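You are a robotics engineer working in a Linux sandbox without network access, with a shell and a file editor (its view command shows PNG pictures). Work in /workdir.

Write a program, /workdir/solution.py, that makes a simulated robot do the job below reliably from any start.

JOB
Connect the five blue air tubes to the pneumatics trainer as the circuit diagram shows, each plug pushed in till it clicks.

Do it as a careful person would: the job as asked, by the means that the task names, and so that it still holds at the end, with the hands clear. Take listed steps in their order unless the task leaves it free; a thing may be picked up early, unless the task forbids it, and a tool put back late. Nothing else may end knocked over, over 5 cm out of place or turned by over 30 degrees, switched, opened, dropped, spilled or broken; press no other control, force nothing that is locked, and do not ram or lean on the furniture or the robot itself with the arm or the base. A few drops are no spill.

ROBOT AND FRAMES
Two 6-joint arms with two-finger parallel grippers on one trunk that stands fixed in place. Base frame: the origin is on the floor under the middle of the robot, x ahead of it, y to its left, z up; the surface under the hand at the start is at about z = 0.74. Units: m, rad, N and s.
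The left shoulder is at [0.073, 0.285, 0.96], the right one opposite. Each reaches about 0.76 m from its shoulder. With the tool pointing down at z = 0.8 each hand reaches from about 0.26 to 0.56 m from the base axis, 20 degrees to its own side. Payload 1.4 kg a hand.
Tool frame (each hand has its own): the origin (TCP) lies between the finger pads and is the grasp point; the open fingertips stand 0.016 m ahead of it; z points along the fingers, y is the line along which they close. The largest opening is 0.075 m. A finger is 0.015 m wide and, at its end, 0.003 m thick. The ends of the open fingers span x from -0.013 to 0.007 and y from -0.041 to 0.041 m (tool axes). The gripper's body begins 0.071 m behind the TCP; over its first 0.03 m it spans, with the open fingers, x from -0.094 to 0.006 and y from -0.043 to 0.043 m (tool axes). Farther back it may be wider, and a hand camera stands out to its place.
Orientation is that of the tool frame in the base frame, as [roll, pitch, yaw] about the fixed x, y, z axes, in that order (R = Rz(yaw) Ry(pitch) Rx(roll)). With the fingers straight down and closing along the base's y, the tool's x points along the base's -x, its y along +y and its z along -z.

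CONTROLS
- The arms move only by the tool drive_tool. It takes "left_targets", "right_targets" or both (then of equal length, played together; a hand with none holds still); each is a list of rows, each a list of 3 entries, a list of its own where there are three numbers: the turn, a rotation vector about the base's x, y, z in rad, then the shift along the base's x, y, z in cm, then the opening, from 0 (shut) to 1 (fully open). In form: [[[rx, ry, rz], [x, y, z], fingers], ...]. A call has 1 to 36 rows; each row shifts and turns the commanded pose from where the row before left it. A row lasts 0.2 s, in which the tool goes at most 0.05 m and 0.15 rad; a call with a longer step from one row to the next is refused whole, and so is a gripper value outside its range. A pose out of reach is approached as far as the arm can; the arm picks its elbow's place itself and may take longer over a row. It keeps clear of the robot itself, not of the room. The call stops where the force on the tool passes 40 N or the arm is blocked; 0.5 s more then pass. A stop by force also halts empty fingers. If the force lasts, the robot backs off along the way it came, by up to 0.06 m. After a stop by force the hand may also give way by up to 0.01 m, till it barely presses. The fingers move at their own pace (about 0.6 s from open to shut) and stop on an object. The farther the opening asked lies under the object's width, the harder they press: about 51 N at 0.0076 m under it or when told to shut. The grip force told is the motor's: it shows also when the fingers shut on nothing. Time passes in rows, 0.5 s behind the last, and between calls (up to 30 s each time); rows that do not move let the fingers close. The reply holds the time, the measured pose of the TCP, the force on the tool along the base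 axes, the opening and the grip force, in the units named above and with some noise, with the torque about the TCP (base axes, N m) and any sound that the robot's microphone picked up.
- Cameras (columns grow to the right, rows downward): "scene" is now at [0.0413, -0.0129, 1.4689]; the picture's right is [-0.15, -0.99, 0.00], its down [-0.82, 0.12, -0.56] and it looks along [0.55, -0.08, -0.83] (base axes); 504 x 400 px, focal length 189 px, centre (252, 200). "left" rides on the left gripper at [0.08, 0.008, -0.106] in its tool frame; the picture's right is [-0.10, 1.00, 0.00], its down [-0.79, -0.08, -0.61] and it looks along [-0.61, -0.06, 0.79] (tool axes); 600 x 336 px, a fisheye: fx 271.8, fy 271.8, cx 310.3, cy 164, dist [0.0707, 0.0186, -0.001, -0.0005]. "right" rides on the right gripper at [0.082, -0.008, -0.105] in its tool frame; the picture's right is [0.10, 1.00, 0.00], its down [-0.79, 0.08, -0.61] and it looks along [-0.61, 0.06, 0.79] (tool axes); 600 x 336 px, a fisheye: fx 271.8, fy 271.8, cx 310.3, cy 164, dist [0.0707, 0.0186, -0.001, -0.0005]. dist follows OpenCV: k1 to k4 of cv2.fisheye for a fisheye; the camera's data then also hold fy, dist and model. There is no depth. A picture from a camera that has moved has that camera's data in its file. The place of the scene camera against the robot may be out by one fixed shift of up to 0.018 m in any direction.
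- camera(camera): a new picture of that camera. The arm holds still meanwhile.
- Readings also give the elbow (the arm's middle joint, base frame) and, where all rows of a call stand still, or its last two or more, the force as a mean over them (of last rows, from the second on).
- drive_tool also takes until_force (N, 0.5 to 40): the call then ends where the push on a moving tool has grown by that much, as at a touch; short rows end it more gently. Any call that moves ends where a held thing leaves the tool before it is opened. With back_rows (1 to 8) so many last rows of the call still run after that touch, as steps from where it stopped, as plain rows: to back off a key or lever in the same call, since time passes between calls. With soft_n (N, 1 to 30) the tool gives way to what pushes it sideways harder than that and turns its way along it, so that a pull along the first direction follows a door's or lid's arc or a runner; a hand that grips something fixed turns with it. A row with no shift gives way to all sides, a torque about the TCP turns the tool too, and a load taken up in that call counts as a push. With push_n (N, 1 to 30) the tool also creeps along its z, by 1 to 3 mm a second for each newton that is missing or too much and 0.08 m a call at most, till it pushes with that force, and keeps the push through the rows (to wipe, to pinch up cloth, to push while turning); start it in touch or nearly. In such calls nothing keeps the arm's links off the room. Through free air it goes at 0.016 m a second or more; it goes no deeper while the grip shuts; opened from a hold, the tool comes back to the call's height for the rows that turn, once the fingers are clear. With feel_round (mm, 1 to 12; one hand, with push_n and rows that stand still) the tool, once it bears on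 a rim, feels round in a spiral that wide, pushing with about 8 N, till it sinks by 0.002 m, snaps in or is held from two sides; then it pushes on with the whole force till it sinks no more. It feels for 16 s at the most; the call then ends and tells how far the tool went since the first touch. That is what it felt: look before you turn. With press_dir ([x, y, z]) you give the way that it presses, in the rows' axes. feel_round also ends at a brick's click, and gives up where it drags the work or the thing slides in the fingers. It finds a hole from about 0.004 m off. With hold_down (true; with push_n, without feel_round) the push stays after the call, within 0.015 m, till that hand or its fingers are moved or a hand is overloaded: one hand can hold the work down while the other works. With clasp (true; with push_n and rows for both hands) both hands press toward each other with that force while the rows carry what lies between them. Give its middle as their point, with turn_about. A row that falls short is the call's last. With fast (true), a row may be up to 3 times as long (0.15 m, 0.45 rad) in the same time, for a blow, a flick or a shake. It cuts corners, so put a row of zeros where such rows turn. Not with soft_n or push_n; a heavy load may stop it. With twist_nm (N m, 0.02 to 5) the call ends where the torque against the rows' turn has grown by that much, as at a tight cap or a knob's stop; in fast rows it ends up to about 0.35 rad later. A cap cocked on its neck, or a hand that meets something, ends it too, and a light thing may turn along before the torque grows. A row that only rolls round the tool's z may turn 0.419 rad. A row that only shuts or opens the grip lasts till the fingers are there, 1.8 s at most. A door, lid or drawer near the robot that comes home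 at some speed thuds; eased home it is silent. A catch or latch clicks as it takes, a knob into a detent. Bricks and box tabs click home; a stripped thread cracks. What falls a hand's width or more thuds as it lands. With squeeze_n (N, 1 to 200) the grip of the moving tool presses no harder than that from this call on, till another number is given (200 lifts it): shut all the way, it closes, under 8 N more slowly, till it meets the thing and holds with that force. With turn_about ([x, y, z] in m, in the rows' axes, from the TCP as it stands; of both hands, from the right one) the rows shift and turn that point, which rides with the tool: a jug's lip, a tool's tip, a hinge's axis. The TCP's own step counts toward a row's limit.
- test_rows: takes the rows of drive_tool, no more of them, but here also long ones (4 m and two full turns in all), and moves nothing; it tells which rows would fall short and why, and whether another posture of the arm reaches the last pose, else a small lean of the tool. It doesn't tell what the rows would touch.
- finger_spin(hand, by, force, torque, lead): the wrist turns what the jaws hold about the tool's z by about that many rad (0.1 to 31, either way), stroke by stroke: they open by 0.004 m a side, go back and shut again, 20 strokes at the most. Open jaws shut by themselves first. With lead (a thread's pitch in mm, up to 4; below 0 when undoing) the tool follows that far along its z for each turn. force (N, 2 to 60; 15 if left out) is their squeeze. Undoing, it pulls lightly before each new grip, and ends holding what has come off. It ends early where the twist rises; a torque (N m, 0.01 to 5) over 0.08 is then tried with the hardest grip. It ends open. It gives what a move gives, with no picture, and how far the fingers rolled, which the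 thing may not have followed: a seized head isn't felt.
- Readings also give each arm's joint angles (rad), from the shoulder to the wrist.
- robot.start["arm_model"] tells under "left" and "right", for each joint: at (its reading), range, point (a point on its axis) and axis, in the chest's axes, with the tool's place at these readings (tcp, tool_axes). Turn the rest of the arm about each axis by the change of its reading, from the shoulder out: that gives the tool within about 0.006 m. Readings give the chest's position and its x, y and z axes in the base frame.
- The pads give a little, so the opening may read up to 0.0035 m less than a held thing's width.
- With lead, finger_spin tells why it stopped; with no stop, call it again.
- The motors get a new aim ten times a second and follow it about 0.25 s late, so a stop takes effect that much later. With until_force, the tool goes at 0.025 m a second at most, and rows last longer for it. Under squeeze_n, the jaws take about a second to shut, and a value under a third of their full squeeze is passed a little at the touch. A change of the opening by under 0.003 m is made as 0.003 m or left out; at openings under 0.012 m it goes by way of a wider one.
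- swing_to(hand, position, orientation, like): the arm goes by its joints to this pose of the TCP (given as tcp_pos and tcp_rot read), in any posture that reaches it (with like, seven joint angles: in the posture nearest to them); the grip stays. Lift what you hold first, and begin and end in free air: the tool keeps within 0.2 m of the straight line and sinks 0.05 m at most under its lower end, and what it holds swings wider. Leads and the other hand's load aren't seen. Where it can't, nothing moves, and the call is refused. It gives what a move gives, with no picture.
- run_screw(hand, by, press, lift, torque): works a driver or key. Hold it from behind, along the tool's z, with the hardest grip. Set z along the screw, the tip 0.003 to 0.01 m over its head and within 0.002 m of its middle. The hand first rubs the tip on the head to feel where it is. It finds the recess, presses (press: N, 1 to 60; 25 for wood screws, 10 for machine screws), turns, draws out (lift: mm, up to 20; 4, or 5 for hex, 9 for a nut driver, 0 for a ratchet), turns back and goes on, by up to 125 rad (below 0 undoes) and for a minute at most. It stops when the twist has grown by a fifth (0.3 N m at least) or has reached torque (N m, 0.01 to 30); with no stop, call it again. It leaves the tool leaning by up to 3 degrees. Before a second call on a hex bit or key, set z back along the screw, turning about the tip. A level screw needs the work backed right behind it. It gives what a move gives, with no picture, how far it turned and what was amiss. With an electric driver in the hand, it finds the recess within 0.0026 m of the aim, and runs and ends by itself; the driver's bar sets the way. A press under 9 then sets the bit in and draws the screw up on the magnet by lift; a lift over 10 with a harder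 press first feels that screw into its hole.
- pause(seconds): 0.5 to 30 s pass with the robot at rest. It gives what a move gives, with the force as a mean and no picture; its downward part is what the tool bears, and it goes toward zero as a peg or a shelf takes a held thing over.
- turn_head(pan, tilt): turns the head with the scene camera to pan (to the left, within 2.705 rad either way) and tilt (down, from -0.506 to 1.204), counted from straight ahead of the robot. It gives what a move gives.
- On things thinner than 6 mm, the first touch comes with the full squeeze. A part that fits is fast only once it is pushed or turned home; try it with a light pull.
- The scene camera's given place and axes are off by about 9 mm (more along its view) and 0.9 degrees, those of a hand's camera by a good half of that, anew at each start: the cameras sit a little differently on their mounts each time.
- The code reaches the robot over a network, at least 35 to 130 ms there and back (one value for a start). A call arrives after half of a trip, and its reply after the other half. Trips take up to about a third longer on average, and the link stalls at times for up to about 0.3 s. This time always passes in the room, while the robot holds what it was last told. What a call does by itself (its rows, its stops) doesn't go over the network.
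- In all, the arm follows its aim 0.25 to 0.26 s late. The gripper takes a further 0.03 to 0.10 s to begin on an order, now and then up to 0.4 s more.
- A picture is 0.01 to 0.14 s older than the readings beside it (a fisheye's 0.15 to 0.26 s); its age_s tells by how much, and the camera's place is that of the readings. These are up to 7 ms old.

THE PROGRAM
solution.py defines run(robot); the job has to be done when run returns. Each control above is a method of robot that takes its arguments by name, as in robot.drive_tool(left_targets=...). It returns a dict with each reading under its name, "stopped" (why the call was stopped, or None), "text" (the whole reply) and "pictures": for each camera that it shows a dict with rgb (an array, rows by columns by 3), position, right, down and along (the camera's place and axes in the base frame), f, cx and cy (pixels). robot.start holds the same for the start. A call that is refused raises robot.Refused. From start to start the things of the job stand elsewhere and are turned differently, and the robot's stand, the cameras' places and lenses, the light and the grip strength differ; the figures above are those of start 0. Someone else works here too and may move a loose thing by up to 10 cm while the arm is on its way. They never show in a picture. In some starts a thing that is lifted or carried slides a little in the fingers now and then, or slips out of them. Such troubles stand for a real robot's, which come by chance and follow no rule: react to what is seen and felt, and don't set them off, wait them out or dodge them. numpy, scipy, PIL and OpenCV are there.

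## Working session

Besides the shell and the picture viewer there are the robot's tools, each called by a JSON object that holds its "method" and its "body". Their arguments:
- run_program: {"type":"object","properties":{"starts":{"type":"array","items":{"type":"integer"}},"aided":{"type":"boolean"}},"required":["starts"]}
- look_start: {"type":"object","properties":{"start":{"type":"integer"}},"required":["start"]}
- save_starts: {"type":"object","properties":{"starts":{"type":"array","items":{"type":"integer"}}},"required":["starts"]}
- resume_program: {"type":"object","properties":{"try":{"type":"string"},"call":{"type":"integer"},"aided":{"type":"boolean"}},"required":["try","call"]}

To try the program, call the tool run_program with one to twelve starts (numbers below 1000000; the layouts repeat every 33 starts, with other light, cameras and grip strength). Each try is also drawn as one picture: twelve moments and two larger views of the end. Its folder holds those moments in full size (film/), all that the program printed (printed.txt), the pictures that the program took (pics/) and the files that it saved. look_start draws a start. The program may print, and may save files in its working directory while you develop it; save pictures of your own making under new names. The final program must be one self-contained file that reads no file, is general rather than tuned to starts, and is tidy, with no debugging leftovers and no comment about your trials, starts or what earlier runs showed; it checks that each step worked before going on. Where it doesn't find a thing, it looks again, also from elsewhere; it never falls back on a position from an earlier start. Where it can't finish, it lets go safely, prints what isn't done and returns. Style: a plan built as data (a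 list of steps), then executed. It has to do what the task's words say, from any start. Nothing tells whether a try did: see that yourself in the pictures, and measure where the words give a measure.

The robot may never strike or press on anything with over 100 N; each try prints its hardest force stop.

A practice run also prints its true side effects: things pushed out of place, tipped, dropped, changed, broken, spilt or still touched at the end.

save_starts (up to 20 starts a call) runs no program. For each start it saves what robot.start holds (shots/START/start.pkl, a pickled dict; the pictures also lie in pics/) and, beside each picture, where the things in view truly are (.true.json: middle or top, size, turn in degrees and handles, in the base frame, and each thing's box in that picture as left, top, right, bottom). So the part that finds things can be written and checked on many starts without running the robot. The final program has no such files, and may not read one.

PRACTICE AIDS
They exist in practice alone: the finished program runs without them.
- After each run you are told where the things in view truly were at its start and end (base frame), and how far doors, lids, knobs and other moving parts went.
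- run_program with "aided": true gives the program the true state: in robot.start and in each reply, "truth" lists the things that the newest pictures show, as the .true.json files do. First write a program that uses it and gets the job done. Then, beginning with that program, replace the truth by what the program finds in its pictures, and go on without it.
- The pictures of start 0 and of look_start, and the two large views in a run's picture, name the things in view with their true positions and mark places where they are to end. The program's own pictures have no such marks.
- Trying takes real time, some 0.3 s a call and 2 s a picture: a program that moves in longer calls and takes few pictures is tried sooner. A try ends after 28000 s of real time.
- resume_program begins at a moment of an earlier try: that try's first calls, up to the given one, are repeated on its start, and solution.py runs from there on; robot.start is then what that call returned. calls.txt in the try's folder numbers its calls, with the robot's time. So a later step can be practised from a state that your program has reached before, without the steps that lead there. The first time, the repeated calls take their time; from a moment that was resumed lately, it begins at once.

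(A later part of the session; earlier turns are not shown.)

```bash
cd /workdir; cat src/0_base.py
```

```text
"""Connect five air tubes to a pneumatics trainer as its circuit diagram shows.

The hand cameras are first calibrated on the trainer's ports, which also
locates the trainer.  The diagram is read and turned into a list of steps.
Each step finds a plug, takes it, measures how it sits in the fingers and
pushes it into its port until the click is heard.

Poses are 4 x 4 matrices in the base frame; units are m, rad and N.  A "read"
pose is what the motors report, a "true" pose is the calibrated one.
"""
import itertools
from dataclasses import dataclass, field

import cv2
import numpy as np

TABLE_HEIGHT = 0.74

# The trainer's frame: origin in the mouth of the air port, x into the ports, z up.
PORT_NAMES = ("air", "valve 1", "valve 2", "valve 4", "yellow IN", "yellow OUT",
              "green IN", "green OUT", "cylinder A", "cylinder B")
PORT_COLOURS = ("red", "grey", "grey", "grey", "yellow", "yellow", "green", "green", "grey", "grey")
PORT_Y = -np.array([0, 0.080, 0.125, 0.170, 0.243, 0.288, 0.358, 0.403, 0.4735, 0.5975])
PORTS = np.column_stack([0 * PORT_Y, PORT_Y, 0 * PORT_Y])
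PORT_HEIGHT = 0.045

# The diagram repeats the row of ports, smaller, on a board that leans back.
DIAGRAM_SCALE = 0.6015
DIAGRAM_LEAN = np.radians(30)
DOTS = DIAGRAM_SCALE * (PORTS - (PORTS[0] + PORTS[-1]) / 2)

# A plug along its axis, from its middle toward its tip.
PLUG_RADIUS = 0.006
PLUG_REAR, COLLAR_END, BODY_END, PLUG_TIP = -0.021, -0.012, 0.012, 0.021
TUBE_RADIUS = 0.003
TUBE_LENGTH = 0.38

FULL_OPENING = 0.075
FINGERTIP = np.array([0.0055, 0.0394, 0.016])
FINGER_OUTLINE = np.array([[0.0055, 0.0454, -0.0114], [0.0055, 0.0407, 0.016],
                           [0.005, 0.0379, 0.016], [-0.0055, 0.0379, 0.016],
                           [-0.0125, 0.0379, 0.0085], [-0.0135, 0.0379, -0.0114]])

X_AXIS, Y_AXIS, Z_AXIS = np.eye(3)


class Trouble(Exception):
    """A step did not work out."""


# ---------------------------------------------------------------- geometry

def unit(vector):
    return vector / np.linalg.norm(vector, axis=-1, keepdims=True)


def rotation(vector):
    return cv2.Rodrigues(np.array(vector, float))[0]


def rotation_vector(matrix):
    return cv2.Rodrigues(np.array(matrix, float))[0].ravel()


def orthonormal(matrix):
    left, _, right = np.linalg.svd(np.array(matrix, float))
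    return left @ right


def pose(position=(0, 0, 0), turn=np.eye(3)):
    result = np.eye(4)
    result[:3, :3], result[:3, 3] = turn, position
    return result


def inverse(frame):
    return pose(-frame[:3, :3].T @ frame[:3, 3], frame[:3, :3].T)


def apply(frame, points):
    return np.asarray(points) @ frame[:3, :3].T + frame[:3, 3]


def shifted(frame, offset):
    return pose(offset) @ frame


def turn_about(point, vector):
    turn = rotation(vector)
    return pose(point - turn @ point, turn)


def difference(start, end):
    """Shift and rotation vector from one pose to another, as six numbers."""
    return np.r_[end[:3, 3] - start[:3, 3], rotation_vector(end[:3, :3] @ start[:3, :3].T)]


def advanced(frame, step):
    return pose(frame[:3, 3] + step[:3], rotation(step[3:]) @ frame[:3, :3])


def hand_pose(position, tilt, yaw=0.0):
    """Fingers down, then tilted so that they point ahead along the given yaw."""
    return pose(position, rotation(yaw * Z_AXIS) @ rotation((np.pi - tilt) * Y_AXIS))


def direction(yaw, pitch=0.0):
    return np.stack([np.cos(yaw) * np.cos(pitch), np.sin(yaw) * np.cos(pitch),
                     np.sin(pitch) + 0 * yaw], axis=-1)


def wrapped(angle):
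    return (angle + np.pi) % (2 * np.pi) - np.pi


def jacobian(function, values, step=1e-5):
    base = function(values)
    columns = [(function(values + delta) - base) / step for delta in step * np.eye(len(values))]
    return base, np.column_stack(columns)


class Chain:
    """Kinematics of one arm."""

    def __init__(self, model, chest):
        self.live = [j for j, axis in enumerate(model["axis"]) if np.any(axis)]
        self.zero = np.array(model["at"])[self.live]
        self.limits = np.array(model["range"])[self.live]
        self.points = apply(chest, np.array(model["point"])[self.live])
        self.axes = unit(np.array(model["axis"])[self.live] @ chest[:3, :3].T)
        self.tool = chest @ pose(model["tcp"], orthonormal(model["tool_axes"]).T)

    def forward(self, angles):
        """The tool's pose, and a point on and the axis of every joint."""
        motion, points, axes = np.eye(4), [], []
        for point, axis, angle in zip(self.points, self.axes, angles - self.zero):
            points.append(apply(motion, point))
            axes.append(motion[:3, :3] @ axis)
            motion = motion @ turn_about(point, axis * angle)
        return motion @ self.tool, np.array(points), np.array(axes)

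    def jacobian(self, angles, point):
        _, points, axes = self.forward(angles)
        return np.vstack([np.cross(axes, point - points).T, axes.T])

    def solve(self, target):
        """Joint angles for a pose, and how far the tool then stays from it."""
        angles = self.zero.copy()
        now, wanted = (frame[:3, 3] - self.points[0] for frame in (self.tool, target))
        angles[0] += self.axes[0, 2] * wrapped(np.arctan2(wanted[1], wanted[0])
                                               - np.arctan2(now[1], now[0]))
        weights = np.repeat([1, 0.2], 3)
        for _ in range(30):
            tool, points, axes = self.forward(angles)
            error = weights * difference(tool, target)
            if np.linalg.norm(error) < 2e-5:
                break
            slope = weights[:, None] * np.vstack([np.cross(axes, tool[:3, 3] - points).T, axes.T])
            step = np.linalg.solve(slope.T @ slope + 1e-4 * np.eye(6), slope.T @ error)
            angles = np.clip(angles + step / max(1, abs(step).max() / 0.5), *self.limits.T)
        return angles, np.linalg.norm(error)

    def posture(self, angles):
        """Joint points and axes, and roughly the torque that gravity puts on each joint."""
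        tool, points, axes = self.forward(angles)
        centres = np.array([points[1:3].mean(0), points[2:4].mean(0), points[4], points[5],
                            apply(tool, [-0.03, 0, -0.09])])
        weights = -9.81 * np.outer([1.2, 1.0, 0.45, 0.4, 0.7], Z_AXIS)
        torques = [axes[j] @ np.cross(centres - points[j], weights)[max(j - 1, 0):].sum(0)
                   for j in range(6)]
        return points, axes, np.array(torques)


# ---------------------------------------------------------------- pictures

class Shot:
    """A picture with its lens; `frame` is the best known pose of the camera."""

    def __init__(self, picture):
        self.rgb = np.asarray(picture["rgb"], np.float32)
        self.centre = np.array([picture["cx"], picture["cy"]])
        self.focal = np.array([picture["f"], picture.get("fy", picture["f"])])
        self.distortion = picture["dist"] if picture.get("model") == "fisheye" else None
        axes = orthonormal([picture["right"], picture["down"], picture["along"]]).T
        self.read_frame = self.frame = pose(picture["position"], axes)

    def pixels(self, points, frame=None):
        x, y, z = np.moveaxis(apply(inverse(self.frame if frame is None else frame), points), -1, 0)
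        if self.distortion is None:
            scale = 1 / np.maximum(z, 1e-3)
        else:
            radius = np.hypot(x, y) + 1e-12
            scale = self._bent(np.arctan2(radius, z)) / radius
        return self.centre + self.focal * np.stack([x * scale, y * scale], axis=-1)

    def _bent(self, angle):
        return angle * np.polyval(np.r_[self.distortion[::-1], 1], angle ** 2)

    def rays(self, pixels):
        flat = (np.asarray(pixels) - self.centre) / self.focal
        radius = np.linalg.norm(flat, axis=-1, keepdims=True) + 1e-12
        angle = np.arctan(radius)
        if self.distortion is not None:
            angles = np.linspace(0, 1.6, 800)
            angle = np.interp(radius, self._bent(angles), angles)
        local = np.concatenate([flat / radius * np.sin(angle), np.cos(angle)], axis=-1)
        return local @ self.frame[:3, :3].T

    def sample(self, image, points, outside=0.0):
        return sample(image, self.pixels(points), outside)


def sample(image, pixels, outside=0.0):
    """Bilinear samples of an image at an array of (column, row) places."""
    flat = np.asarray(pixels, np.float32).reshape(-1, 2)
    padded = np.vstack([flat, np.zeros((1024 - len(flat) % 1024, 2), np.float32)])
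    values = cv2.remap(image, padded.reshape(-1, 1024, 2), None, cv2.INTER_LINEAR,
                       borderValue=(outside,) * 4)
    values = values.reshape((len(padded),) + image.shape[2:])[:len(flat)]
    return values.reshape(np.shape(pixels)[:-1] + image.shape[2:])


def plane_grid(frame, rows, columns, step):
    """Points of a frame's xy plane: x runs with the rows, y with the columns."""
    x, y = np.meshgrid(np.arange(*rows, step), np.arange(*columns, step), indexing="ij")
    return apply(frame, np.stack([x, y, 0 * x], axis=-1))


def blurred(image, sigma):
    return cv2.GaussianBlur(image, (0, 0), sigma)


def blueness(rgb):
    return (rgb[..., 2] - rgb[..., 0]) / (rgb.sum(-1) + 30)


def ring_samples(image, radius, count=8):
    """The image as seen from `count` places on a circle about each pixel."""
    size = image.shape[::-1]
    return np.array([cv2.warpAffine(image, np.c_[np.eye(2), radius * direction(angle)[:2]], size,
                                    borderMode=cv2.BORDER_REPLICATE)
                     for angle in np.arange(count) * 2 * np.pi / count])


def peaks(image, allowed, spacing):
    """Local maxima as (column, row) with sub-pixel precision, the highest first."""
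    top = (image >= cv2.dilate(image, np.ones((spacing, spacing), np.uint8))) & allowed
    rows, columns = np.add(np.nonzero(top[1:-1, 1:-1]), 1)
    middle = image[rows, columns]

    def vertex(before, after):
        return 0.5 * (before - after) / np.minimum(before - 2 * middle + after, -1e-9)

    places = np.column_stack([columns + vertex(image[rows, columns - 1], image[rows, columns + 1]),
                              rows + vertex(image[rows - 1, columns], image[rows + 1, columns])])
    return places[np.argsort(-middle)]
```

```bash
cd /workdir; cat src/1_calib.py
```

```text
# ---------------------------------------------------------------- calibration

def find_trainer(shot):
    """Rough place of the air port from the red, yellow and green modules, or None."""
    step = 0.005
    points = plane_grid(pose([0, 0, TABLE_HEIGHT + 0.065]), (0.25, 0.9), (-0.75, 0.75), step)
    red, green, blue = np.moveaxis(np.log(shot.sample(shot.rgb, points, 100.0) + 10), -1, 0)
    modules = [(red - green, -0.003, 0.05), (np.minimum(red, green) - blue, -0.267, 0.08),
               (green - np.maximum(red, blue), -0.381, 0.08)]
    score = 1.0
    for colour, y, width in modules:
        smooth = cv2.blur(colour, (int(width / step) | 1, 9))
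        inside, *around = [np.roll(smooth, (-round((0.02 + dx) / step), -round((y + dy) / step)), (0, 1))
                           for dx, dy in ((0, 0), (0, width), (0, -width), (-0.08, 0))]
        score = score * np.cbrt(np.maximum(inside - np.max(around, 0), 0))
    if score.max() < 0.15:
        return None
    x, y, _ = points.reshape(-1, 3)[score.argmax()]
    return np.array([x, y, TABLE_HEIGHT + PORT_HEIGHT])


def colours_around(rgb, places, radius):
    """The module colour that surrounds each place in a picture."""
    circle = radius * direction(np.arange(16) * np.pi / 8)[:, :2]
    red, green, blue = np.moveaxis(np.log(sample(rgb, places[:, None] + circle) + 10), -1, 0)
    shares = [np.median(excess, -1) for excess in
              (red - green - 0.55, np.minimum(red, green) - blue - 0.7, green - red - 0.2, 0 * red)]
    return np.array(["red", "yellow", "green", "grey"])[np.argmax(shares, 0)]


def find_ports(shot, trainer):
    """Pixels and module colours of blue discs with a dark bore near the trainer's front."""
    step = 0.0008
    front = trainer @ pose(turn=rotation(np.pi / 2 * Y_AXIS))
    points = plane_grid(front, (-0.09, 0.09), (PORT_Y[-1] - 0.09, 0.09), step)
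    rgb = blurred(shot.sample(shot.rgb, points), 0.0009 / step)
    light, blue = np.log(rgb[..., 2] + 10), blueness(rgb)
    disc = ring_samples(light, 0.005 / step)
    outside = np.median(ring_samples(blue, 0.012 / step), 0)
    plausible = ((disc.min(0) - light > 0.12)
                 & (ring_samples(blue, 0.005 / step).min(0) - outside > 0.05))
    bores = peaks(blurred(light, 0.003 / step) - blurred(light, 0.001 / step), plausible, 9)[:20]
    return (shot.pixels(sample(points.astype(np.float32), bores)),
            colours_around(rgb, bores, 0.016 / step))


def find_dots(shot, board):
    """Pixels and box colours of white dots near the diagram's board."""
    step = 0.0008
    points = plane_grid(board, (-0.09, 0.09), (-0.42, 0.42), step)
    rgb = shot.sample(shot.rgb, points)
    light = blurred(np.log(rgb.min(-1) + 30), 0.001 / step)
    rim = np.minimum(ring_samples(light, 0.0065 / step, 12), ring_samples(light, 0.008 / step, 12))
    plausible = ring_samples(light, 0.0022 / step).min(0) - rim.max(0) > 0.15
    white = np.maximum(light - cv2.dilate(light, np.ones((11, 11), np.uint8)) + 0.3, 0)
    dots = peaks(blurred(white, 0.003 / step), plausible, 9)[:25]
    return (shot.pixels(sample(points.astype(np.float32), dots)),
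            colours_around(rgb, dots, 0.010 / step))


def find_fingertips(shot, backdrop, camera_in_tool):
    """Pixels of both open fingertips in a grey picture, or None."""
    tips = []
    for side in (-1, 1):
        tip = shot.pixels(FINGERTIP * [1, side, 1], camera_in_tool)
        outline = shot.pixels(FINGER_OUTLINE * [1, side, 1], camera_in_tool) - tip
        fine = np.zeros((21 * 8, 21 * 8), np.uint8)
        cv2.fillPoly(fine, [np.round((outline + [10.5, 7.5]) * 8 - 0.5).astype(np.int32)], 255)
        wedge = cv2.resize(fine, (21, 21), interpolation=cv2.INTER_AREA).astype(np.float32)
        corner = np.round(tip).astype(int) - 60
        window = backdrop[corner[1]:corner[1] + 121, corner[0]:corner[0] + 121]
        match = cv2.matchTemplate(-window, wedge, cv2.TM_CCOEFF_NORMED)
        places = peaks(match, match > 0.88, 15)
        if not len(places):
            return None
        tips.append(corner + places[0] + [10, 7])
    return np.array(tips)


def associate(expected, covariance, found, odds):
    """The likeliest joint matching of landmarks to detections: its log odds and index pairs."""
    count = len(expected)
    each = np.arange(count)

    def gains(mean, spread, free):
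        blocks = spread.reshape(count, 2, count, 2)[each, :, each, :] + 1e-6 * np.eye(2)
        gap = found[None] - mean.reshape(count, 1, 2)
        distance = np.einsum("nmi,nij,nmj->nm", gap, np.linalg.inv(blocks), gap)
        gain = odds - 0.5 * (distance + np.log(abs(np.linalg.det(blocks)))[:, None])
        return np.where(free & (distance < 14), gain, -np.inf)

    def grow(i, j):
        mean, spread, free = expected.ravel(), covariance, np.isfinite(odds)
        total, pairs = first[i, j], []
        while True:
            pairs.append((i, j))
            free[i], free[:, j] = False, False
            rows = slice(2 * i, 2 * i + 2)
            weight = spread[:, rows] @ np.linalg.inv(spread[rows, rows])
            mean, spread = mean + weight @ (found[j] - mean[rows]), spread - weight @ spread[rows]
            gain = gains(mean, spread, free)
            i, j = np.unravel_index(gain.argmax(), gain.shape)
            if gain[i, j] < 0:
                return total, pairs
            total += gain[i, j]

    first = gains(expected.ravel(), covariance, np.isfinite(odds))
    seeds = np.argwhere(np.isfinite(first))
    seeds = seeds[np.argsort(-first[tuple(seeds.T)])[:50]]
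    return max((grow(*seed) for seed in seeds), default=(0, []))


@dataclass
class Sighting:
    """Ports and diagram dots (landmarks 0 to 9 and 10 to 19) seen in one picture."""
    side: str
    shot: Shot
    posture: tuple
    landmarks: list = field(default_factory=list)
    pixels: np.ndarray = None
    linear: tuple = None


class Calibration:
    """Joint estimate of the trainer, the diagram, and each arm's and camera's errors.

    World values: the trainer's x, y, z, yaw and, against it, the diagram's.
    Arm values: six joint offsets, the flex of four joints per N m, the lean
    of the arm's base, and the turn and shift of the camera on its mount.
    """

    WORLD_SPREAD = [0.03, 0.03, 0.002, 0.012, 0.02, 0.1, 0.002, 0.06]
    ARM_MEAN = [0] * 6 + [0.001, 0.0005, 0.005, 0] + [0] * 9
    ARM_SPREAD = ([0.025] * 6 + [0.0006, 0.0008, 0.006, 0.006] + [0.003, 0.007, 0.001]
                  + [0.007] * 3 + [0.004, 0.004, 0.009])
    WORLD, ARMS = np.arange(8), {"left": np.arange(8, 27), "right": np.arange(27, 46)}
    JOINT_PLAY = np.array([0.002, 0.0005, 0.0005, 0.001, 0.0012, 0.001])
    PIXEL_NOISE = 0.35

    def __init__(self, air_port):
        self.prior = np.r_[air_port, 0, 0.157, -0.3, 0.112, 0, self.ARM_MEAN, self.ARM_MEAN]
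        self.spread = np.r_[self.WORLD_SPREAD, self.ARM_SPREAD, self.ARM_SPREAD]
        self.values, self.covariance = self.prior.copy(), np.diag(self.spread ** 2)
        self.sightings, self.fingertips = [], {}

    @staticmethod
    def _frames(world):
        trainer = pose(world[:3], rotation(world[3] * Z_AXIS))
        lean = rotation(world[7] * Z_AXIS) @ rotation((np.pi / 2 + DIAGRAM_LEAN) * Y_AXIS)
        return trainer, trainer @ pose(world[4:7], lean)

    @staticmethod
    def _bend(arm, posture, play=0.0):
        points, axes, torques = posture
        errors = arm[:6] + np.r_[0, arm[6:10], 0] * torques + play
        motion = turn_about(points[0], arm[10:13])
        for point, axis, error in zip(points, axes, errors):
            motion = motion @ turn_about(point, axis * error)
        return motion

    @staticmethod
    def _mount(arm):
        return pose(arm[16:19], rotation(arm[13:16]))

    @property
    def trainer(self):
        return self._frames(self.values)[0]

    @property
    def board(self):
        """The diagram's frame: x runs down the board, y along its row of dots."""
        return self._frames(self.values)[1]

    def bend(self, side, posture, play=0.0):
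        """The motion that carries a read pose into the true one."""
        return self._bend(self.values[self.ARMS[side]], posture, play)

    def mount(self, side):
        return self._mount(self.values[self.ARMS[side]])

    def _expect(self, sighting):
        """Expected pixels of all landmarks, and their slopes against the values."""
        def project(values):
            trainer, board = self._frames(values)
            arm = values[len(self.WORLD):]
            camera = self._bend(arm, sighting.posture) @ sighting.shot.read_frame @ self._mount(arm)
            landmarks = np.vstack([apply(trainer, PORTS), apply(board, DOTS)])
            return sighting.shot.pixels(landmarks, camera).ravel()

        if sighting.linear is None or abs(sighting.linear[0] - self.values).max() > 0.002:
            used = np.r_[self.WORLD, self.ARMS[sighting.side]]
            pixels, local = jacobian(project, self.values[used])
            slope = np.zeros((len(pixels), len(self.values)))
            slope[:, used] = local
            sighting.linear = (self.values, pixels, slope)
        values, pixels, slope = sighting.linear
        return pixels + slope @ (self.values - values), slope

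    def _noise(self, side, slope, pixel_noise):
        play = self.JOINT_PLAY * slope[:, self.ARMS[side][:6]]
        return play @ play.T + pixel_noise ** 2 * np.eye(len(slope))

    def _term(self, sighting):
        """Residuals, slopes and noise of one sighting."""
        expected, slope = self._expect(sighting)
        rows = (2 * np.array(sighting.landmarks)[:, None] + [0, 1]).ravel()
        return (sighting.pixels.ravel() - expected[rows], slope[rows],
                self._noise(sighting.side, slope[rows], self.PIXEL_NOISE))

    def _fingertip_term(self, side):
        shot, camera_in_tool, tips = self.fingertips[side]

        def project(values):
            camera = camera_in_tool @ self._mount(values[self.ARMS[side]])
            return shot.pixels(FINGERTIP * [[1, -1, 1], [1, 1, 1]], camera).ravel()

        expected, slope = jacobian(project, self.values)
        return tips.ravel() - expected, slope, self.PIXEL_NOISE ** 2 * np.eye(4)

    def _solve(self):
        for _ in range(2):
            information = np.diag(self.spread ** -2.0)
            pull = information @ (self.prior - self.values)
            for residual, slope, noise in itertools.chain(
                    map(self._term, self.sightings), map(self._fingertip_term, self.fingertips)):
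                weighted = np.linalg.solve(noise, slope).T
                information, pull = information + weighted @ slope, pull + weighted @ residual
            self.covariance = np.linalg.inv(information)
            self.values = self.values + self.covariance @ pull

    def add_fingertips(self, side, shot, camera_in_tool, tips):
        self.fingertips[side] = (shot, camera_in_tool, tips)
        self._solve()

    def play(self, sighting):
        """How far each joint stood off the model when the picture was taken."""
        if not sighting.landmarks:
            return np.zeros(6)
        residual, slope, noise = self._term(sighting)
        joints = slope[:, self.ARMS[sighting.side][:6]]
        return self.JOINT_PLAY ** 2 * (joints.T @ np.linalg.solve(noise, residual))

    def place(self, sighting):
        """Give the sighting's picture its best known camera pose."""
        sighting.shot.frame = (self.bend(sighting.side, sighting.posture, self.play(sighting))
                               @ sighting.shot.read_frame @ self.mount(sighting.side))

    def _detect(self, shot, wanted):
        """Detected pixels, and the log odds that each shows each wanted landmark."""
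        found, colours = find_ports(shot, self.trainer)
        same_kind = (np.arange(len(wanted)) < len(PORTS))[:, None].repeat(len(found), 1)
        if wanted[len(PORTS):].any():
            dots, dot_colours = find_dots(shot, self.board)
            is_dot = (np.arange(len(wanted)) >= len(PORTS))[:, None].repeat(len(dots), 1)
            found, colours = np.vstack([found, dots]), np.r_[colours, dot_colours]
            same_kind = np.hstack([same_kind, is_dot])
        odds = np.where(np.array(2 * PORT_COLOURS)[:, None] == colours, 9.0, 3.0)
        return found, np.where(same_kind & wanted[:, None], odds, -np.inf)

    def learn(self, sighting, wanted):
        """Look for the wanted landmarks in a picture and improve the estimate by them."""
        values, covariance, earlier = self.values, self.covariance, self.sightings
        familiar = sum(other.side == sighting.side for other in earlier) >= 4
        for pixel_noise in (0.6,) if familiar else (1.5, 0.6):
            self.place(sighting)
            found, odds = self._detect(sighting.shot, wanted)
            expected, slope = self._expect(sighting)
            spread = slope @ covariance @ slope.T + self._noise(sighting.side, slope, pixel_noise)
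            gain, pairs = associate((expected + slope @ (values - self.values)).reshape(-1, 2),
                                    spread, found, odds)
            if gain < (5 if familiar else 25):
                self.values, self.covariance, self.sightings = values, covariance, earlier
                sighting.landmarks = []
                break
            sighting.landmarks = [i for i, _ in pairs]
            sighting.pixels = found[[j for _, j in pairs]]
            self.sightings = earlier + [sighting]
            self._solve()
        self.place(sighting)


# ---------------------------------------------------------------- the diagram

def pairings(items):
    """Every way to split the items into pairs."""
    if not items:
        yield []
    for k in range(1, len(items)):
        for rest in pairings(items[1:k] + items[k + 1:]):
            yield [(items[0], items[k])] + rest


def read_diagram(shots, board):
    """The pairs of ports that the blue arcs join, or None if they are not clear."""
    step, top, half_width = 0.001, -0.01, 0.22
    points = plane_grid(board, (top, 0.16), (-half_width, half_width), step)
    ink = np.zeros(points.shape[:2], np.float32)
    for shot in shots:
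        ridges = cv2.morphologyEx(blueness(shot.sample(shot.rgb, points)), cv2.MORPH_TOPHAT,
                                  np.ones((11, 11), np.uint8))
        ink = np.maximum(ink, np.clip((ridges - 0.04) / 0.06, 0, 1))
    angles = np.linspace(0, np.pi, 60)
    leads, depths = np.meshgrid([0.010, 0.015, 0.020], np.arange(0.015, 0.13, 0.001))
    down = leads[..., None] + depths[..., None] * np.sin(angles)
    cover = {}
    for a, b in itertools.combinations(range(len(DOTS)), 2):
        along = DOTS[a, 1] + (DOTS[b, 1] - DOTS[a, 1]) * (1 - np.cos(angles)) / 2 + 0 * down
        cover[a, b] = sample(ink, np.stack([along + half_width, down - top], -1) / step).mean(-1).max()
    best, second = sorted(pairings(list(range(len(DOTS)))),
                          key=lambda pairs: -sum(cover[pair] for pair in pairs))[:2]
    lead = sum(cover[pair] for pair in best) - sum(cover[pair] for pair in second)
    debug("diagram", best, [cover[p] for p in best], lead)
    return best if min(cover[pair] for pair in best) > 0.8 and lead > 0.25 else None
```

```bash
cd /workdir; cat src/3_arm.py src/4_job.py src/9_debug.py; cat dev_log.py dev_cal.py replay.py lib.py
```

```text
# ---------------------------------------------------------------- the arms

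class Arm:
    """One arm: keeps track of its commanded pose and moves it in true coordinates."""

    STIFFNESS = np.array([80, 80, 80, 11, 10, 10])
    MAX_ROWS = 36

    def __init__(self, robot, side):
        self.robot, self.side = robot, side
        self.sign = 1 if side == "left" else -1
        chest = pose(robot.start["chest position"], orthonormal(robot.start["chest axes"]).T)
        self.chain = Chain(robot.start["arm_model"][side], chest)
        self.calibration = None
        self.play = np.zeros(6)
        self.opening = 1.0
        self._note(robot.start)
        self.command = self.read
        self.camera_in_tool = inverse(self.read) @ Shot(robot.start["pictures"][side]).read_frame

    def _note(self, reply):
        roll, pitch, yaw = reply[f"{self.side}_tcp_rot"]
        turn = rotation(yaw * Z_AXIS) @ rotation(pitch * Y_AXIS) @ rotation(roll * X_AXIS)
        self.read = pose(reply[f"{self.side}_tcp_pos"], turn)
        self.angles = np.array(reply[f"{self.side}_joint angles"])[self.chain.live]
        self.gap = reply[f"{self.side}_opening"]
        self.reply = reply

    def _bend(self, angles):
        if self.calibration is None:
            return np.eye(4)
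        return self.calibration.bend(self.side, self.chain.posture(angles), self.play)

    @property
    def true(self):
        return self._bend(self.angles) @ self.read

    def to_read(self, target):
        """The reading at which the tool truly has the given pose."""
        read = target
        for _ in range(3):
            read = inverse(self._bend(self.chain.solve(read)[0])) @ target
        return read

    def room(self, target):
        """Least distance of a joint from its limits at a true pose; below 0 out of reach."""
        angles, error = self.chain.solve(inverse(self._bend(self.chain.solve(target)[0])) @ target)
        low, high = self.chain.limits.T
        margins = np.minimum(angles - low - [0, 0, 0.25, 0, 0, 0], high - angles)
        return margins.min() if error < 5e-4 else -1 - error

    def drive(self, commands, **options):
        """One row for each commanded pose; tells whether all of them ran."""
        for first in range(0, len(commands), self.MAX_ROWS):
            rows = []
            for command in commands[first:first + self.MAX_ROWS]:
                step = difference(self.command, command)
                rows.append([step[3:].tolist(), (100 * step[:3]).tolist(), self.opening])
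                self.command = command
            self._note(self.robot.drive_tool(**{f"{self.side}_targets": rows}, **options))
            if self.reply["stopped"]:
                debug("stopped", self.side, self.reply["stopped"])
                self.command = self.read
                return False
        return True

    def glide(self, *commands, stride=0.035, rest=0, **options):
        """Straight moves through commanded poses, then some rows at rest."""
        rows = [self.command]
        for command in commands:
            start, step = rows[-1], difference(rows[-1], command)
            count = int(max(np.linalg.norm(step[:3]) / stride, np.linalg.norm(step[3:]) / 0.13)) + 1
            rows += [advanced(start, step * (k + 1) / count) for k in range(count)]
        return self.drive(rows[1:] + rows[-1:] * rest, **options)

    def travel(self, *targets, stride=0.035):
        """Move through true poses in free air."""
        reads = [self.to_read(target) for target in targets]
        for _ in range(3):
            if self.glide(*reads, stride=stride, rest=1):
                error = difference(self.read, reads[-1])
                if np.linalg.norm(error[:3]) < 0.015 and np.linalg.norm(error[3:]) < 0.08:
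                    return
                self.command = self.read
            reads = reads[-1:]
        raise Trouble(f"the {self.side} hand does not get where it should")

    def grip(self, width):
        self.opening = float(width / FULL_OPENING)
        self.drive([self.command] * 2)

    def look(self, wanted):
        """A picture of the hand camera, placed by the landmarks that it shows."""
        shot = Shot(self.robot.camera(camera=self.side)["pictures"][self.side])
        sighting = Sighting(self.side, shot, self.chain.posture(self.angles))
        self.calibration.learn(sighting, wanted)
        self.play = self.calibration.play(sighting)
        return sighting

    def park(self):
        home = hand_pose([0.27, 0.42 * self.sign, 1.0], 0.0)
        raised = shifted(self.true, [0, 0, max(0.0, TABLE_HEIGHT + 0.2 - self.true[2, 3])])
        self.travel(raised, home)


# ---------------------------------------------------------------- the job

class Job:
    def __init__(self, robot):
        self.robot = robot
        self.arms = [Arm(robot, side) for side in ("left", "right")]
        self.calibration = None
        self.circuit = None
        self.seated = set()
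        self.busy = None

    @property
    def trainer(self):
        return self.calibration.trainer

    def landmarks(self):
        """Which ports and dots may serve to place a picture."""
        return np.array([port not in self.seated for port in range(len(PORTS))]
                        + [self.circuit is None] * len(DOTS))

    def use(self, arm):
        """Give the table to one arm; the other waits at the side."""
        if self.busy not in (None, arm):
            self.busy.park()
        self.busy = arm

    def before_trainer(self, distance, y, height, tilt, yaw=0.0):
        """A hand pose at a distance from the ports, a base y and a height over the table."""
        origin = self.trainer[:3, 3]
        heading = self.calibration.values[3]
        x = origin[0] - np.tan(heading) * (y - origin[1]) - distance
        return hand_pose([x, y, origin[2] - PORT_HEIGHT + height], tilt, heading + yaw)

    def locate_trainer(self):
        for arm in self.arms:
            arm.park()
        for pan, tilt in ((0, 0.95), (0.25, 0.85), (-0.25, 0.85), (0, 0.7)):
            self.robot.turn_head(pan=pan, tilt=tilt)
            self.robot.pause(seconds=0.5)
            trainer = find_trainer(Shot(self.robot.camera(camera="scene")["pictures"]["scene"]))
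            debug("trainer", trainer)
            if trainer is not None:
                self.calibration = Calibration(trainer)
                for arm in self.arms:
                    arm.calibration = self.calibration
                return
        raise Trouble("the trainer is not to be seen")

    def calibrate(self, arm):
        """Look at the trainer from far and near, and at the hand's own fingertips."""
        self.use(arm)
        inner = 0.04 * arm.sign
        outer = np.clip(apply(self.trainer, PORTS[0 if arm.sign > 0 else -1])[1], -0.42, 0.42)
        middle, inward = (inner + outer) / 2, -arm.sign
        views = [(0.17, middle, 0.25, 0.5, 0.15 * inward), (0.13, inner, 0.26, 0.95, 0),
                 (0.14, outer, 0.13, 0.45, 0.4 * inward), (0.07, outer, 0.07, 0.45, 0),
                 (0.07, middle, 0.07, 0.35, -0.15 * inward), (0.09, inner, 0.07, 0.55, 0.1 * inward),
                 (0.20, middle, 0.07, 0.3, -0.35 * inward)]
        spare = [(0.2, middle, 0.2, 0.1, 0), (0.1, middle, 0.2, 0.7, 0.3 * inward),
                 (0.15, outer, 0.25, 0.2, 0.3 * inward)]
        backdrop, good = 0, 0
        for number, view in enumerate(views + spare):
            if number >= len(views) and good >= len(views) - 1 and arm.side in self.calibration.fingertips:
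                return
            target = self.before_trainer(*view)
            if arm.room(target) < 0 or (view[2] < 0.1 and good < 2):
                debug("skip view", number, arm.room(target))
                continue
            arm.travel(target)
            sighting = arm.look(self.landmarks())
            good += len(sighting.landmarks) >= 3
            backdrop = np.maximum(backdrop, sighting.shot.rgb.mean(-1))
            tips = find_fingertips(sighting.shot, backdrop, arm.camera_in_tool)
            debug("view", arm.side, number, len(sighting.landmarks), tips is not None, self.calibration.values[:4])
            if tips is not None and good:
                self.calibration.add_fingertips(arm.side, sighting.shot, arm.camera_in_tool, tips)
        if good < 4 or arm.side not in self.calibration.fingertips:
            raise Trouble(f"the {arm.side} camera could not be calibrated")

    def read_circuit(self):
        for y, height, tilt in ((0.1, 0.28, 0.9), (0.0, 0.32, 0.8), (0.2, 0.24, 1.0), (None, 0, 0)):
            clear = [sighting for sighting in self.calibration.sightings
                     if sum(i >= len(PORTS) for i in sighting.landmarks) >= 4]
            for sighting in clear:
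                self.calibration.place(sighting)
            self.circuit = read_diagram([sighting.shot for sighting in clear], self.calibration.board)
            if self.circuit or y is None:
                break
            for arm in self.arms:
                self.use(arm)
                arm.travel(self.before_trainer(0.12, y * arm.sign, height, tilt))
                arm.look(self.landmarks())
        if not self.circuit:
            raise Trouble("the diagram cannot be read")



def debug(*items):
    with np.printoptions(suppress=True, precision=4, linewidth=200):
        print(*[np.array(i) if isinstance(i, list) and i and isinstance(i[0], (float, np.floating)) else (round(float(i), 4) if isinstance(i, (float, np.floating)) else i) for i in items])

import pickle, traceback
class Logged:
    """robot proxy that records every call"""
    def __init__(s, robot): s._r=robot; s.start=robot.start; s.Refused=robot.Refused; s.log=[('start',{},robot.start)]; s.truth=robot.start.get('truth')
    def __getattr__(s, name):
        def call(**kw):
            r=getattr(s._r,name)(**kw); s.log.append((name,kw,r))
            if name=='camera': s.truth=r.get('truth')
            return r
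        return call
    def dump(s,extra=None): pickle.dump((s.log,extra),open('log.pkl','wb'))
def run(robot):
    robot=Logged(robot); job=Job(robot); extra=[]
    try:
        job.locate_trainer()
        for arm in job.arms:
            job.calibrate(arm)
            for d,y,h,t,yaw in ((0.22,0.3,0.2,-0.1,0),(0.2,0.25,0.2,0.3,0),(0.2,0.07,0.2,0.3,0),(0.22,0.1,0.2,-0.1,0)):
                tg=job.before_trainer(d,y*arm.sign,h,t,yaw); debug('room',arm.room(tg))
                if arm.room(tg)>0:
                    arm.travel(tg); extra.append(arm.look(job.landmarks()))
        job.read_circuit()
        job.busy.park(); robot.camera(camera='scene')
    except Exception: traceback.print_exc()
    finally: robot.dump((job.calibration.values,[(s.side,s.shot.frame) for s in extra]))
import pickle
from core import *
import core,lib
def load(run,learn=True,verbose=False):
    """re-run the calibration offline on a logged run; returns calibration, sightings (with .truth, .gap, .tool)"""
    log,ex=pickle.load(open(f'runs/{run}/log.pkl','rb')); S=log[0][2]
    class R: start=S
    arms={h:Arm(R,h) for h in('left','right')}; C=None; back={}; out=[]
    for n,k,r in log[1:]:
        if n!='camera':
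            for a in arms.values(): a._note(r)
            continue
        h=k['camera']; sh=Shot(r['pictures'][h])
        if h=='scene':
            if C is None: C=Calibration(find_trainer(sh))
            continue
        a=arms[h]; a.calibration=C; s=Sighting(h,sh,a.chain.posture(a.angles)); C.learn(s,np.ones(20,bool)); s.truth=r.get('truth'); s.gap=a.gap; s.read=a.read; s.cit=a.camera_in_tool; out.append(s)
        if a.gap>0.07 and sum(o.side==h for o in out)<=7:
            back[h]=np.maximum(back.get(h,0),sh.rgb.mean(2)); tips=find_fingertips(sh,back[h],a.camera_in_tool)
            if tips is not None: C.add_fingertips(h,sh,a.camera_in_tool,tips)
    for s in out: C.place(s)
    return C,out
import numpy as np, cv2, pickle, json, glob
from scipy.spatial.transform import Rotation as Ro
from scipy.optimize import least_squares
def camR(p):
    R=np.array([p['right'],p['down'],p['along']],float).T
    u,_,vt=np.linalg.svd(R); return u@vt
def proj_c(p,X):
    X=np.atleast_2d(X)
    if p.get('model')=='fisheye':
        r=np.hypot(X[:,0],X[:,1])+1e-12; t=np.arctan2(r,X[:,2]); k=p['dist']
        td=t*(1+k[0]*t**2+k[1]*t**4+k[2]*t**6+k[3]*t**8)
        return np.c_[p['cx']+p['f']*td*X[:,0]/r,p['cy']+p['fy']*td*X[:,1]/r]
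    return np.c_[p['cx']+p['f']*X[:,0]/X[:,2],p['cy']+p['f']*X[:,1]/X[:,2]]
def proj(p,X,R=None,t=None):
    R=camR(p) if R is None else R; t=p['position'] if t is None else t
    return proj_c(p,(np.atleast_2d(X)-t)@R)
def ray_c(p,uv):
    uv=np.atleast_2d(uv).astype(float)
    x=(uv[:,0]-p['cx'])/p['f']; y=(uv[:,1]-p['cy'])/p.get('fy',p['f'])
    if p.get('model')=='fisheye':
        td=np.hypot(x,y)+1e-12; t=td.copy(); k=p['dist']
        for _ in range(20): t=td/(1+k[0]*t**2+k[1]*t**4+k[2]*t**6+k[3]*t**8)
        return np.c_[np.sin(t)*x/td,np.sin(t)*y/td,np.cos(t)]
    d=np.c_[x,y,np.ones_like(x)]; return d/np.linalg.norm(d,axis=1)[:,None]
def loadpic(path):
    p=json.load(open(path[:-4]+'.json')); p={k:(np.array(v) if isinstance(v,list) else v) for k,v in p.items()}
    p['rgb']=cv2.imread(path)[:,:,::-1].copy(); return p
def save(name,rgb,z=1,flip=False):
    im=rgb[::-1,::-1] if flip else rgb
    im=np.ascontiguousarray(im[:,:,::-1]) if im.ndim==3 else np.ascontiguousarray(im)
    if z!=1: im=cv2.resize(im,None,fx=z,fy=z,interpolation=cv2.INTER_CUBIC)
    cv2.imwrite('/workdir/v/'+name+'.png',im)
def grid(ims,n):
    ims=list(ims)
    while len(ims)%n: ims.append(np.zeros_like(ims[0]))
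    return np.vstack([np.hstack(ims[i:i+n]) for i in range(0,len(ims),n)])
```

```bash
cd /workdir; cat t16.py; cat t18.py; ls /tmp/cal*.pkl; cat head.py body_push.py | head -120
```

```text
from replay import *
import sys
from multiprocessing import Pool
np.set_printoptions(suppress=True,linewidth=190,precision=3)
def f(st):
    C,ss=load(f'018_start{st}'); T=[C._term(s) for s in C.sightings]
    core.debug=lambda *a:None
    d=read_diagram([s.shot for s in ss if sum(i>=10 for i in s.landmarks)>=4],C.board)
    for s in ss: s.shot.rgb=s.shot.rgb.astype(np.uint8)
    pickle.dump((C,ss),open(f'/tmp/cal{st}.pkl','wb'))
    return st,C.values[:8],round(sum(r@np.linalg.solve(n,r) for r,_,n in T)/sum(len(r) for r,_,_ in T),2),sum(len(s.landmarks) for s in ss[:22]),d
for r in Pool(2).map(f,[int(a) for a in sys.argv[1:]]): print(*r)
import sys,pickle
from core import *
np.set_printoptions(suppress=True,linewidth=190,precision=2)
Cs=pickle.load(open('/tmp/Cs.pkl','rb'))
# extra per arm: 6x3 link shifts, 6x3 link tilts(18), focal(1) ; shared: port dy(10), dot dy(10), dot dx(10), tip(3)
NA=37; blocks=[]
for C in Cs:
    rows=[]
    for s in C.sightings:
        r,J,N=C._term(s); arm=C.values[C.ARMS[s.side]]
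        def f(e):
            P,A,tau=s.posture; err=arm[:6]+np.r_[0,arm[6:10],0]*tau; M=turn_about(P[0],arm[10:13])
            for j in range(6):
                if j==0: B=np.eye(3)
                else:
                    b=unit(np.cross(A[j],A[j-1]) if abs(A[j]@A[j-1])<0.9 else np.cross(A[j],P[j]-P[j-1])); B=np.array([A[j],b,np.cross(A[j],b)]).T
                M=M@pose(B@e[3*j:3*j+3])@turn_about(P[j],B@e[18+3*j:21+3*j])@turn_about(P[j],A[j]*err[j])
            cam=M@s.shot.read_frame@C.mount(s.side); g=e[NA:]
            Lm=np.vstack([apply(C.trainer,PORTS+np.outer(g[:10],Y_AXIS)),apply(C.board,DOTS+np.outer(g[10:20],Y_AXIS)+np.outer(g[20:30],X_AXIS))])[s.landmarks]
            u=s.shot.pixels(Lm,cam); return (s.shot.centre+(u-s.shot.centre)*(1+e[36])).ravel()
        _,E=jacobian(f,np.zeros(NA+33)); W=np.linalg.inv(np.linalg.cholesky(N)); rows.append((s.side,W@r,W@J,W@E))
    for h in C.fingertips:
        r,J,N=C._fingertip_term(h); sh,cit,_=C.fingertips[h]
        def f(e):
            u=sh.pixels((FINGERTIP+e[-3:])*[[1,-1,1],[1,1,1]],cit@C.mount(h)); return (sh.centre+(u-sh.centre)*(1+e[36])).ravel()
        _,E=jacobian(f,np.zeros(NA+33)); rows.append((h,r/0.35,J/0.35,E/0.35))
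    blocks.append(rows)
n=46+2*NA; tot=len(Cs)*n+33; H=np.zeros((tot,tot)); g=np.zeros(tot); rr=0
for c,(C,rows) in enumerate(zip(Cs,blocks)):
    for h,r,J,E in rows:
        A=np.zeros((len(r),tot)); A[:,c*n:c*n+46]=J; o=c*n+46+(NA if h=='right' else 0); A[:,o:o+NA]=E[:,:NA]; A[:,-33:]=E[:,NA:]
        r=r+J@(C.values-C.prior); H+=A.T@A; g+=A.T@r; rr+=r@r
def ev(name,ea,sh,spread=None,show=False):
    sp=Cs[0].spread if spread is None else spread
    s=np.r_[np.tile(np.r_[sp,ea,ea],len(Cs)),sh]; M=np.eye(tot)+s[:,None]*H*s; z=np.linalg.solve(M,s*g); x=s*z
    print(name,round(-0.5*(rr-z@(s*g))-0.5*np.linalg.slogdet(M)[1],1),'yaw',np.array([C.prior[3]+x[c*n+3] for c,C in enumerate(Cs)])*1e3,)
    if show:
        print('ports',x[-33:-23]*1e3,'\ndots y',x[-23:-13]*1e3,'\ndots x',x[-13:-3]*1e3,'tip',x[-3:]*1e3)
        for c,C in enumerate(Cs):
            v=C.prior+x[c*n:c*n+46]; print(v[:8]*1e3)
            for k in (0,1): print('   ',v[8+19*k:27+19*k]*1e3,(x[c*n+46+k*NA:c*n+46+(k+1)*NA]*1e3)[ea>0])
def E(**k):
    e=np.zeros(NA)
    for a,v in k.items(): e[dict(base=slice(0,3),link=slice(3,18),tilt=slice(21,36),f=slice(36,37))[a]]=v
    return e

SH=np.r_[[0.001]*10,[0.001]*20,[0.001,0.0005,0]]

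sts=(0,5,6,11,12,15,24,25,30); H0,g0=H.copy(),g.copy()
def run(name,where,k,base):
    global H,g
    T=np.eye(tot)
    for c,st in enumerate(sts):
        S=pickle.load(open(f'shots/{st}/start.pkl','rb')); chest=pose(S['chest position'],orthonormal(S['chest axes']).T)
        for a,h in enumerate(('left','right')):
            ch=Chain(S['arm_model'][h],chest); q=ch.zero if where is None else ch.solve(hand_pose(np.array(where)*[1,1-2*a,1],0))[0]
            Jv=ch.jacobian(q,ch.forward(q)[0][:3,3])[:3]; o=c*n+46+a*NA; T[o:o+3,c*n+8+19*a:c*n+14+19*a]=-k*Jv
    H=T.T@H0@T; g=T.T@g0
    sp=Cs[0].spread.copy(); ea=E(base=base)
    for it in range(8):
        s=np.r_[np.tile(np.r_[sp,ea,ea],len(Cs)),SH]; P=np.linalg.inv(np.eye(tot)+s[:,None]*H*s); x=s*(P@(s*g)); dof=(1-np.diag(P))[:-33].reshape(len(Cs),n); X=x[:-33].reshape(len(Cs),n)
        new=np.sqrt(((X[:,8:27]**2).sum(0)+(X[:,27:46]**2).sum(0))/((dof[:,8:27]+dof[:,27:46]).sum(0)+1e-9)); sp[8:]=np.tile(np.maximum(new,1e-5),2)
        ea[:3]=np.sqrt(((X[:,46:49]**2).sum(0)+(X[:,46+NA:49+NA]**2).sum(0))/((dof[:,46:49]+dof[:,46+NA:49+NA]).sum(0)+1e-9))+1e-6
    ev(name,ea,SH,sp); print('  ',sp[8:27]*1e3,ea[:3]*1e3); print('  mean',((X[:,8:27]+X[:,27:46]).mean(0)/2+Cs[0].prior[8:27])*1e3);print('  z',X[:,2]*1e3,'x',(X[:,0]+X[:,4]+[C.prior[0]+C.prior[4] for C in Cs])*1e3)
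run('start',None,1,0.003); run('nominal',[0.4,0.3,0.85],1,0.003); run('nominal2',[0.4,0.15,0.85],1,0.003)
/tmp/cal0.pkl
/tmp/cal11.pkl
/tmp/cal12.pkl
/tmp/cal15.pkl
/tmp/cal18.pkl
/tmp/cal24.pkl
/tmp/cal25.pkl
/tmp/cal30.pkl
/tmp/cal31.pkl
/tmp/cal5.pkl
/tmp/cal6.pkl
/tmp/cal9.pkl
import numpy as np, pickle
from scipy.spatial.transform import Rotation as Ro
def R_of(rpy): return Ro.from_euler('xyz',rpy).as_matrix()
def tool(tilt,yaw=0,roll=0):
    return (Ro.from_euler('z',yaw)*Ro.from_euler('x',roll)*Ro.from_euler('y',-tilt)).as_matrix()@np.diag([-1,1,-1.])
class B:
    def __init__(s,robot):
        s.robot=robot; s.r=robot.start; s.log=[]; s.moves=[]
        s.cmd={h:[np.array(robot.start[h+'_tcp_pos']),R_of(robot.start[h+'_tcp_rot']),1.0 if robot.start[h+'_opening']>0.07 else 0.0] for h in('left','right')}
    def go(s,opts={},step=0.03,still=0,quiet=False,**t):
        n=1;d={};cmd=s.cmd
        for h,a in t.items():
            p,R=a[:2]
            if p is None: p=cmd[h][0]
            if R is None: R=cmd[h][1]
            if len(a)>2: cmd[h][2]=a[2]
            dp=np.array(p)-cmd[h][0]; dr=Ro.from_matrix(R@cmd[h][1].T).as_rotvec()
            d[h]=(dp,dr); n=max(n,int(np.ceil(max(np.linalg.norm(dp)/step,np.linalg.norm(dr)/0.1))))
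            cmd[h][0]=np.array(p,float);cmd[h][1]=R
        r=s.robot.drive_tool(**{h+'_targets':[[list(dr/n),list(dp/n*100),cmd[h][2]]]*n+[[[0,0,0],[0,0,0],cmd[h][2]]]*still for h,(dp,dr) in d.items()},**opts)
        s.r=r
        for h in t:
            s.moves.append((h,cmd[h][0].copy(),cmd[h][1].copy(),{k:v for k,v in r.items() if k not in('pictures','truth')}))
            if not quiet or r['stopped']: print(r['clock'],h,'pos',r[h+'_tcp_pos'],'err',np.round(np.array(r[h+'_tcp_pos'])-cmd[h][0],4),np.round(Ro.from_matrix(R_of(r[h+'_tcp_rot'])@cmd[h][1].T).as_rotvec(),3),'F',r[h+'_ft_force'],'op',r[h+'_opening'],r[h+'_grip_force'],r['stopped'],[l for l in r['text'].split('\n') if not l.startswith(('left','right','clock','chest','head'))])
            if r['stopped']: cmd[h][0]=np.array(r[h+'_tcp_pos']);cmd[h][1]=R_of(r[h+'_tcp_rot'])
        return r
    def cam(s,c):
        r=s.robot.camera(camera=c); s.log.append(dict(cam=c,pic=r['pictures'][c],truth=r.get('truth'),read={k:v for k,v in s.r.items() if k not in('pictures','truth','text')})); return r
    def dump(s): pickle.dump(s.moves,open('moves.pkl','wb')); pickle.dump(s.log,open('log.pkl','wb'))
def rod(v):
    t=np.linalg.norm(v)
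    if t<1e-12: return np.eye(3)
    k=v/t; K=np.array([[0,-k[2],k[1]],[k[2],0,-k[0]],[-k[1],k[0],0]])
    return np.eye(3)+np.sin(t)*K+(1-np.cos(t))*K@K
def rv(R): return Ro.from_matrix(R).as_rotvec()
JN=[0,1,3,4,5,6]
class Kin:
    def __init__(s,m):
        s.at=np.array(m['at'])[JN]; s.P=np.array(m['point'])[JN]+[0,0,0.96]; a=np.array(m['axis'])[JN]; s.A=a/np.linalg.norm(a,axis=1)[:,None]
        s.tcp=np.array(m['tcp'])+[0,0,0.96]; u,_,v=np.linalg.svd(np.array(m['tool_axes']).T); s.R=u@v
    def fk(s,q):
        R=np.eye(3);t=np.zeros(3);P=[];A=[]
        for j in range(6):
            a=R@s.A[j];p=R@s.P[j]+t;P.append(p);A.append(a);Q=rod(a*(q[j]-s.at[j]));R=Q@R;t=Q@(t-p)+p
        return R@s.tcp+t,R@s.R,np.array(P),np.array(A)
    def jac(s,q,off=np.zeros(3)):
        p,R,P,A=s.fk(q); return np.vstack([np.cross(A,p+off-P).T,A.T])
    def ik(s,p,R,q):
        q=np.array(q,float)
        for _ in range(8):
            a,b,_,_=s.fk(q); q=q+np.linalg.solve(s.jac(q),np.r_[p-a,rv(R@b.T)])
        return q
def play(b,h,poses,**opts):
    rows=[];c=b.cmd[h]
    for p,R in poses:
        rows.append([list(rv(R@c[1].T)),list((p-c[0])*100),c[2]]); c[0]=p.copy();c[1]=R
    r=b.robot.drive_tool(**{h+'_targets':rows},**opts); b.r=r
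    b.moves.append((h,c[0].copy(),c[1].copy(),{k:v for k,v in r.items() if k not in('pictures','truth')}))
    print(r['clock'],'pos',r[h+'_tcp_pos'],r[h+'_tcp_rot'],'err',np.round(np.array(r[h+'_tcp_pos'])-c[0],4),'F',r[h+'_ft_force'],[l for l in r['text'].split('\n') if not l.startswith(('left','right','clock','chest','head','stops'))])
    if r['stopped']: c[0]=np.array(r[h+'_tcp_pos']);c[1]=R_of(r[h+'_tcp_rot'])
    return r
def plugs(r): return [t for t in r['truth'] if t['name']=='tube plug']
def near(r,p): return min(plugs(r),key=lambda t:np.linalg.norm(np.array(t['centre'])-p))
def run(robot):
    b=B(robot); th=0.33; dyaw=-np.radians(2.6); kin=Kin(AM['left'])
    b.cmd['left']=[np.array([0.448,0.305,0.793]),tool(th,dyaw),0.0]
    pos=lambda: np.array(b.r['left_tcp_pos'])
    q0=np.array(b.r['left_joint angles'])[JN]
    try:
        b.go(left=([0.452,0.3058,0.7932],None),step=0.002)
        b.go(left=([0.459,0.3058,0.7932],None),step=0.002)
        K=np.array([80,80,80,11,10,10.])
        qd=kin.ik(np.array([0.461,0.3055,0.7935]),tool(th,dyaw),q0); J=kin.jac(qd,np.array([0.033,0,-0.008]))
        P=lambda F: kin.fk(qd+J.T@np.r_[F,0,0,0,0,0]/K)[:2]
        for Fs in [[2,5],[8,10],[14,14,14,10],[14,18,18,18,14,10],[14,18,22,22,22,18,14,10]]:
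            r=play(b,'left',[P(F) for F in Fs])
            t=near(b.cam('left'),pos()); print(t['centre'],t['tilt'])
            if pos()[0]>0.467 or r['stopped']: break
        r=b.cam('left'); print(near(r,pos())); b.cam('right')
        b.go(left=(pos(),tool(th,dyaw)),still=1)
        b.go(left=(None,None,0.35),still=2)
        b.go(left=(b.cmd['left'][0]+[-0.02,0,0.08],None),still=2)
        r=b.cam('left'); print(near(r,[0.48,0.305,0.785])); b.cam('right');b.cam('scene')
    finally: b.dump()
```

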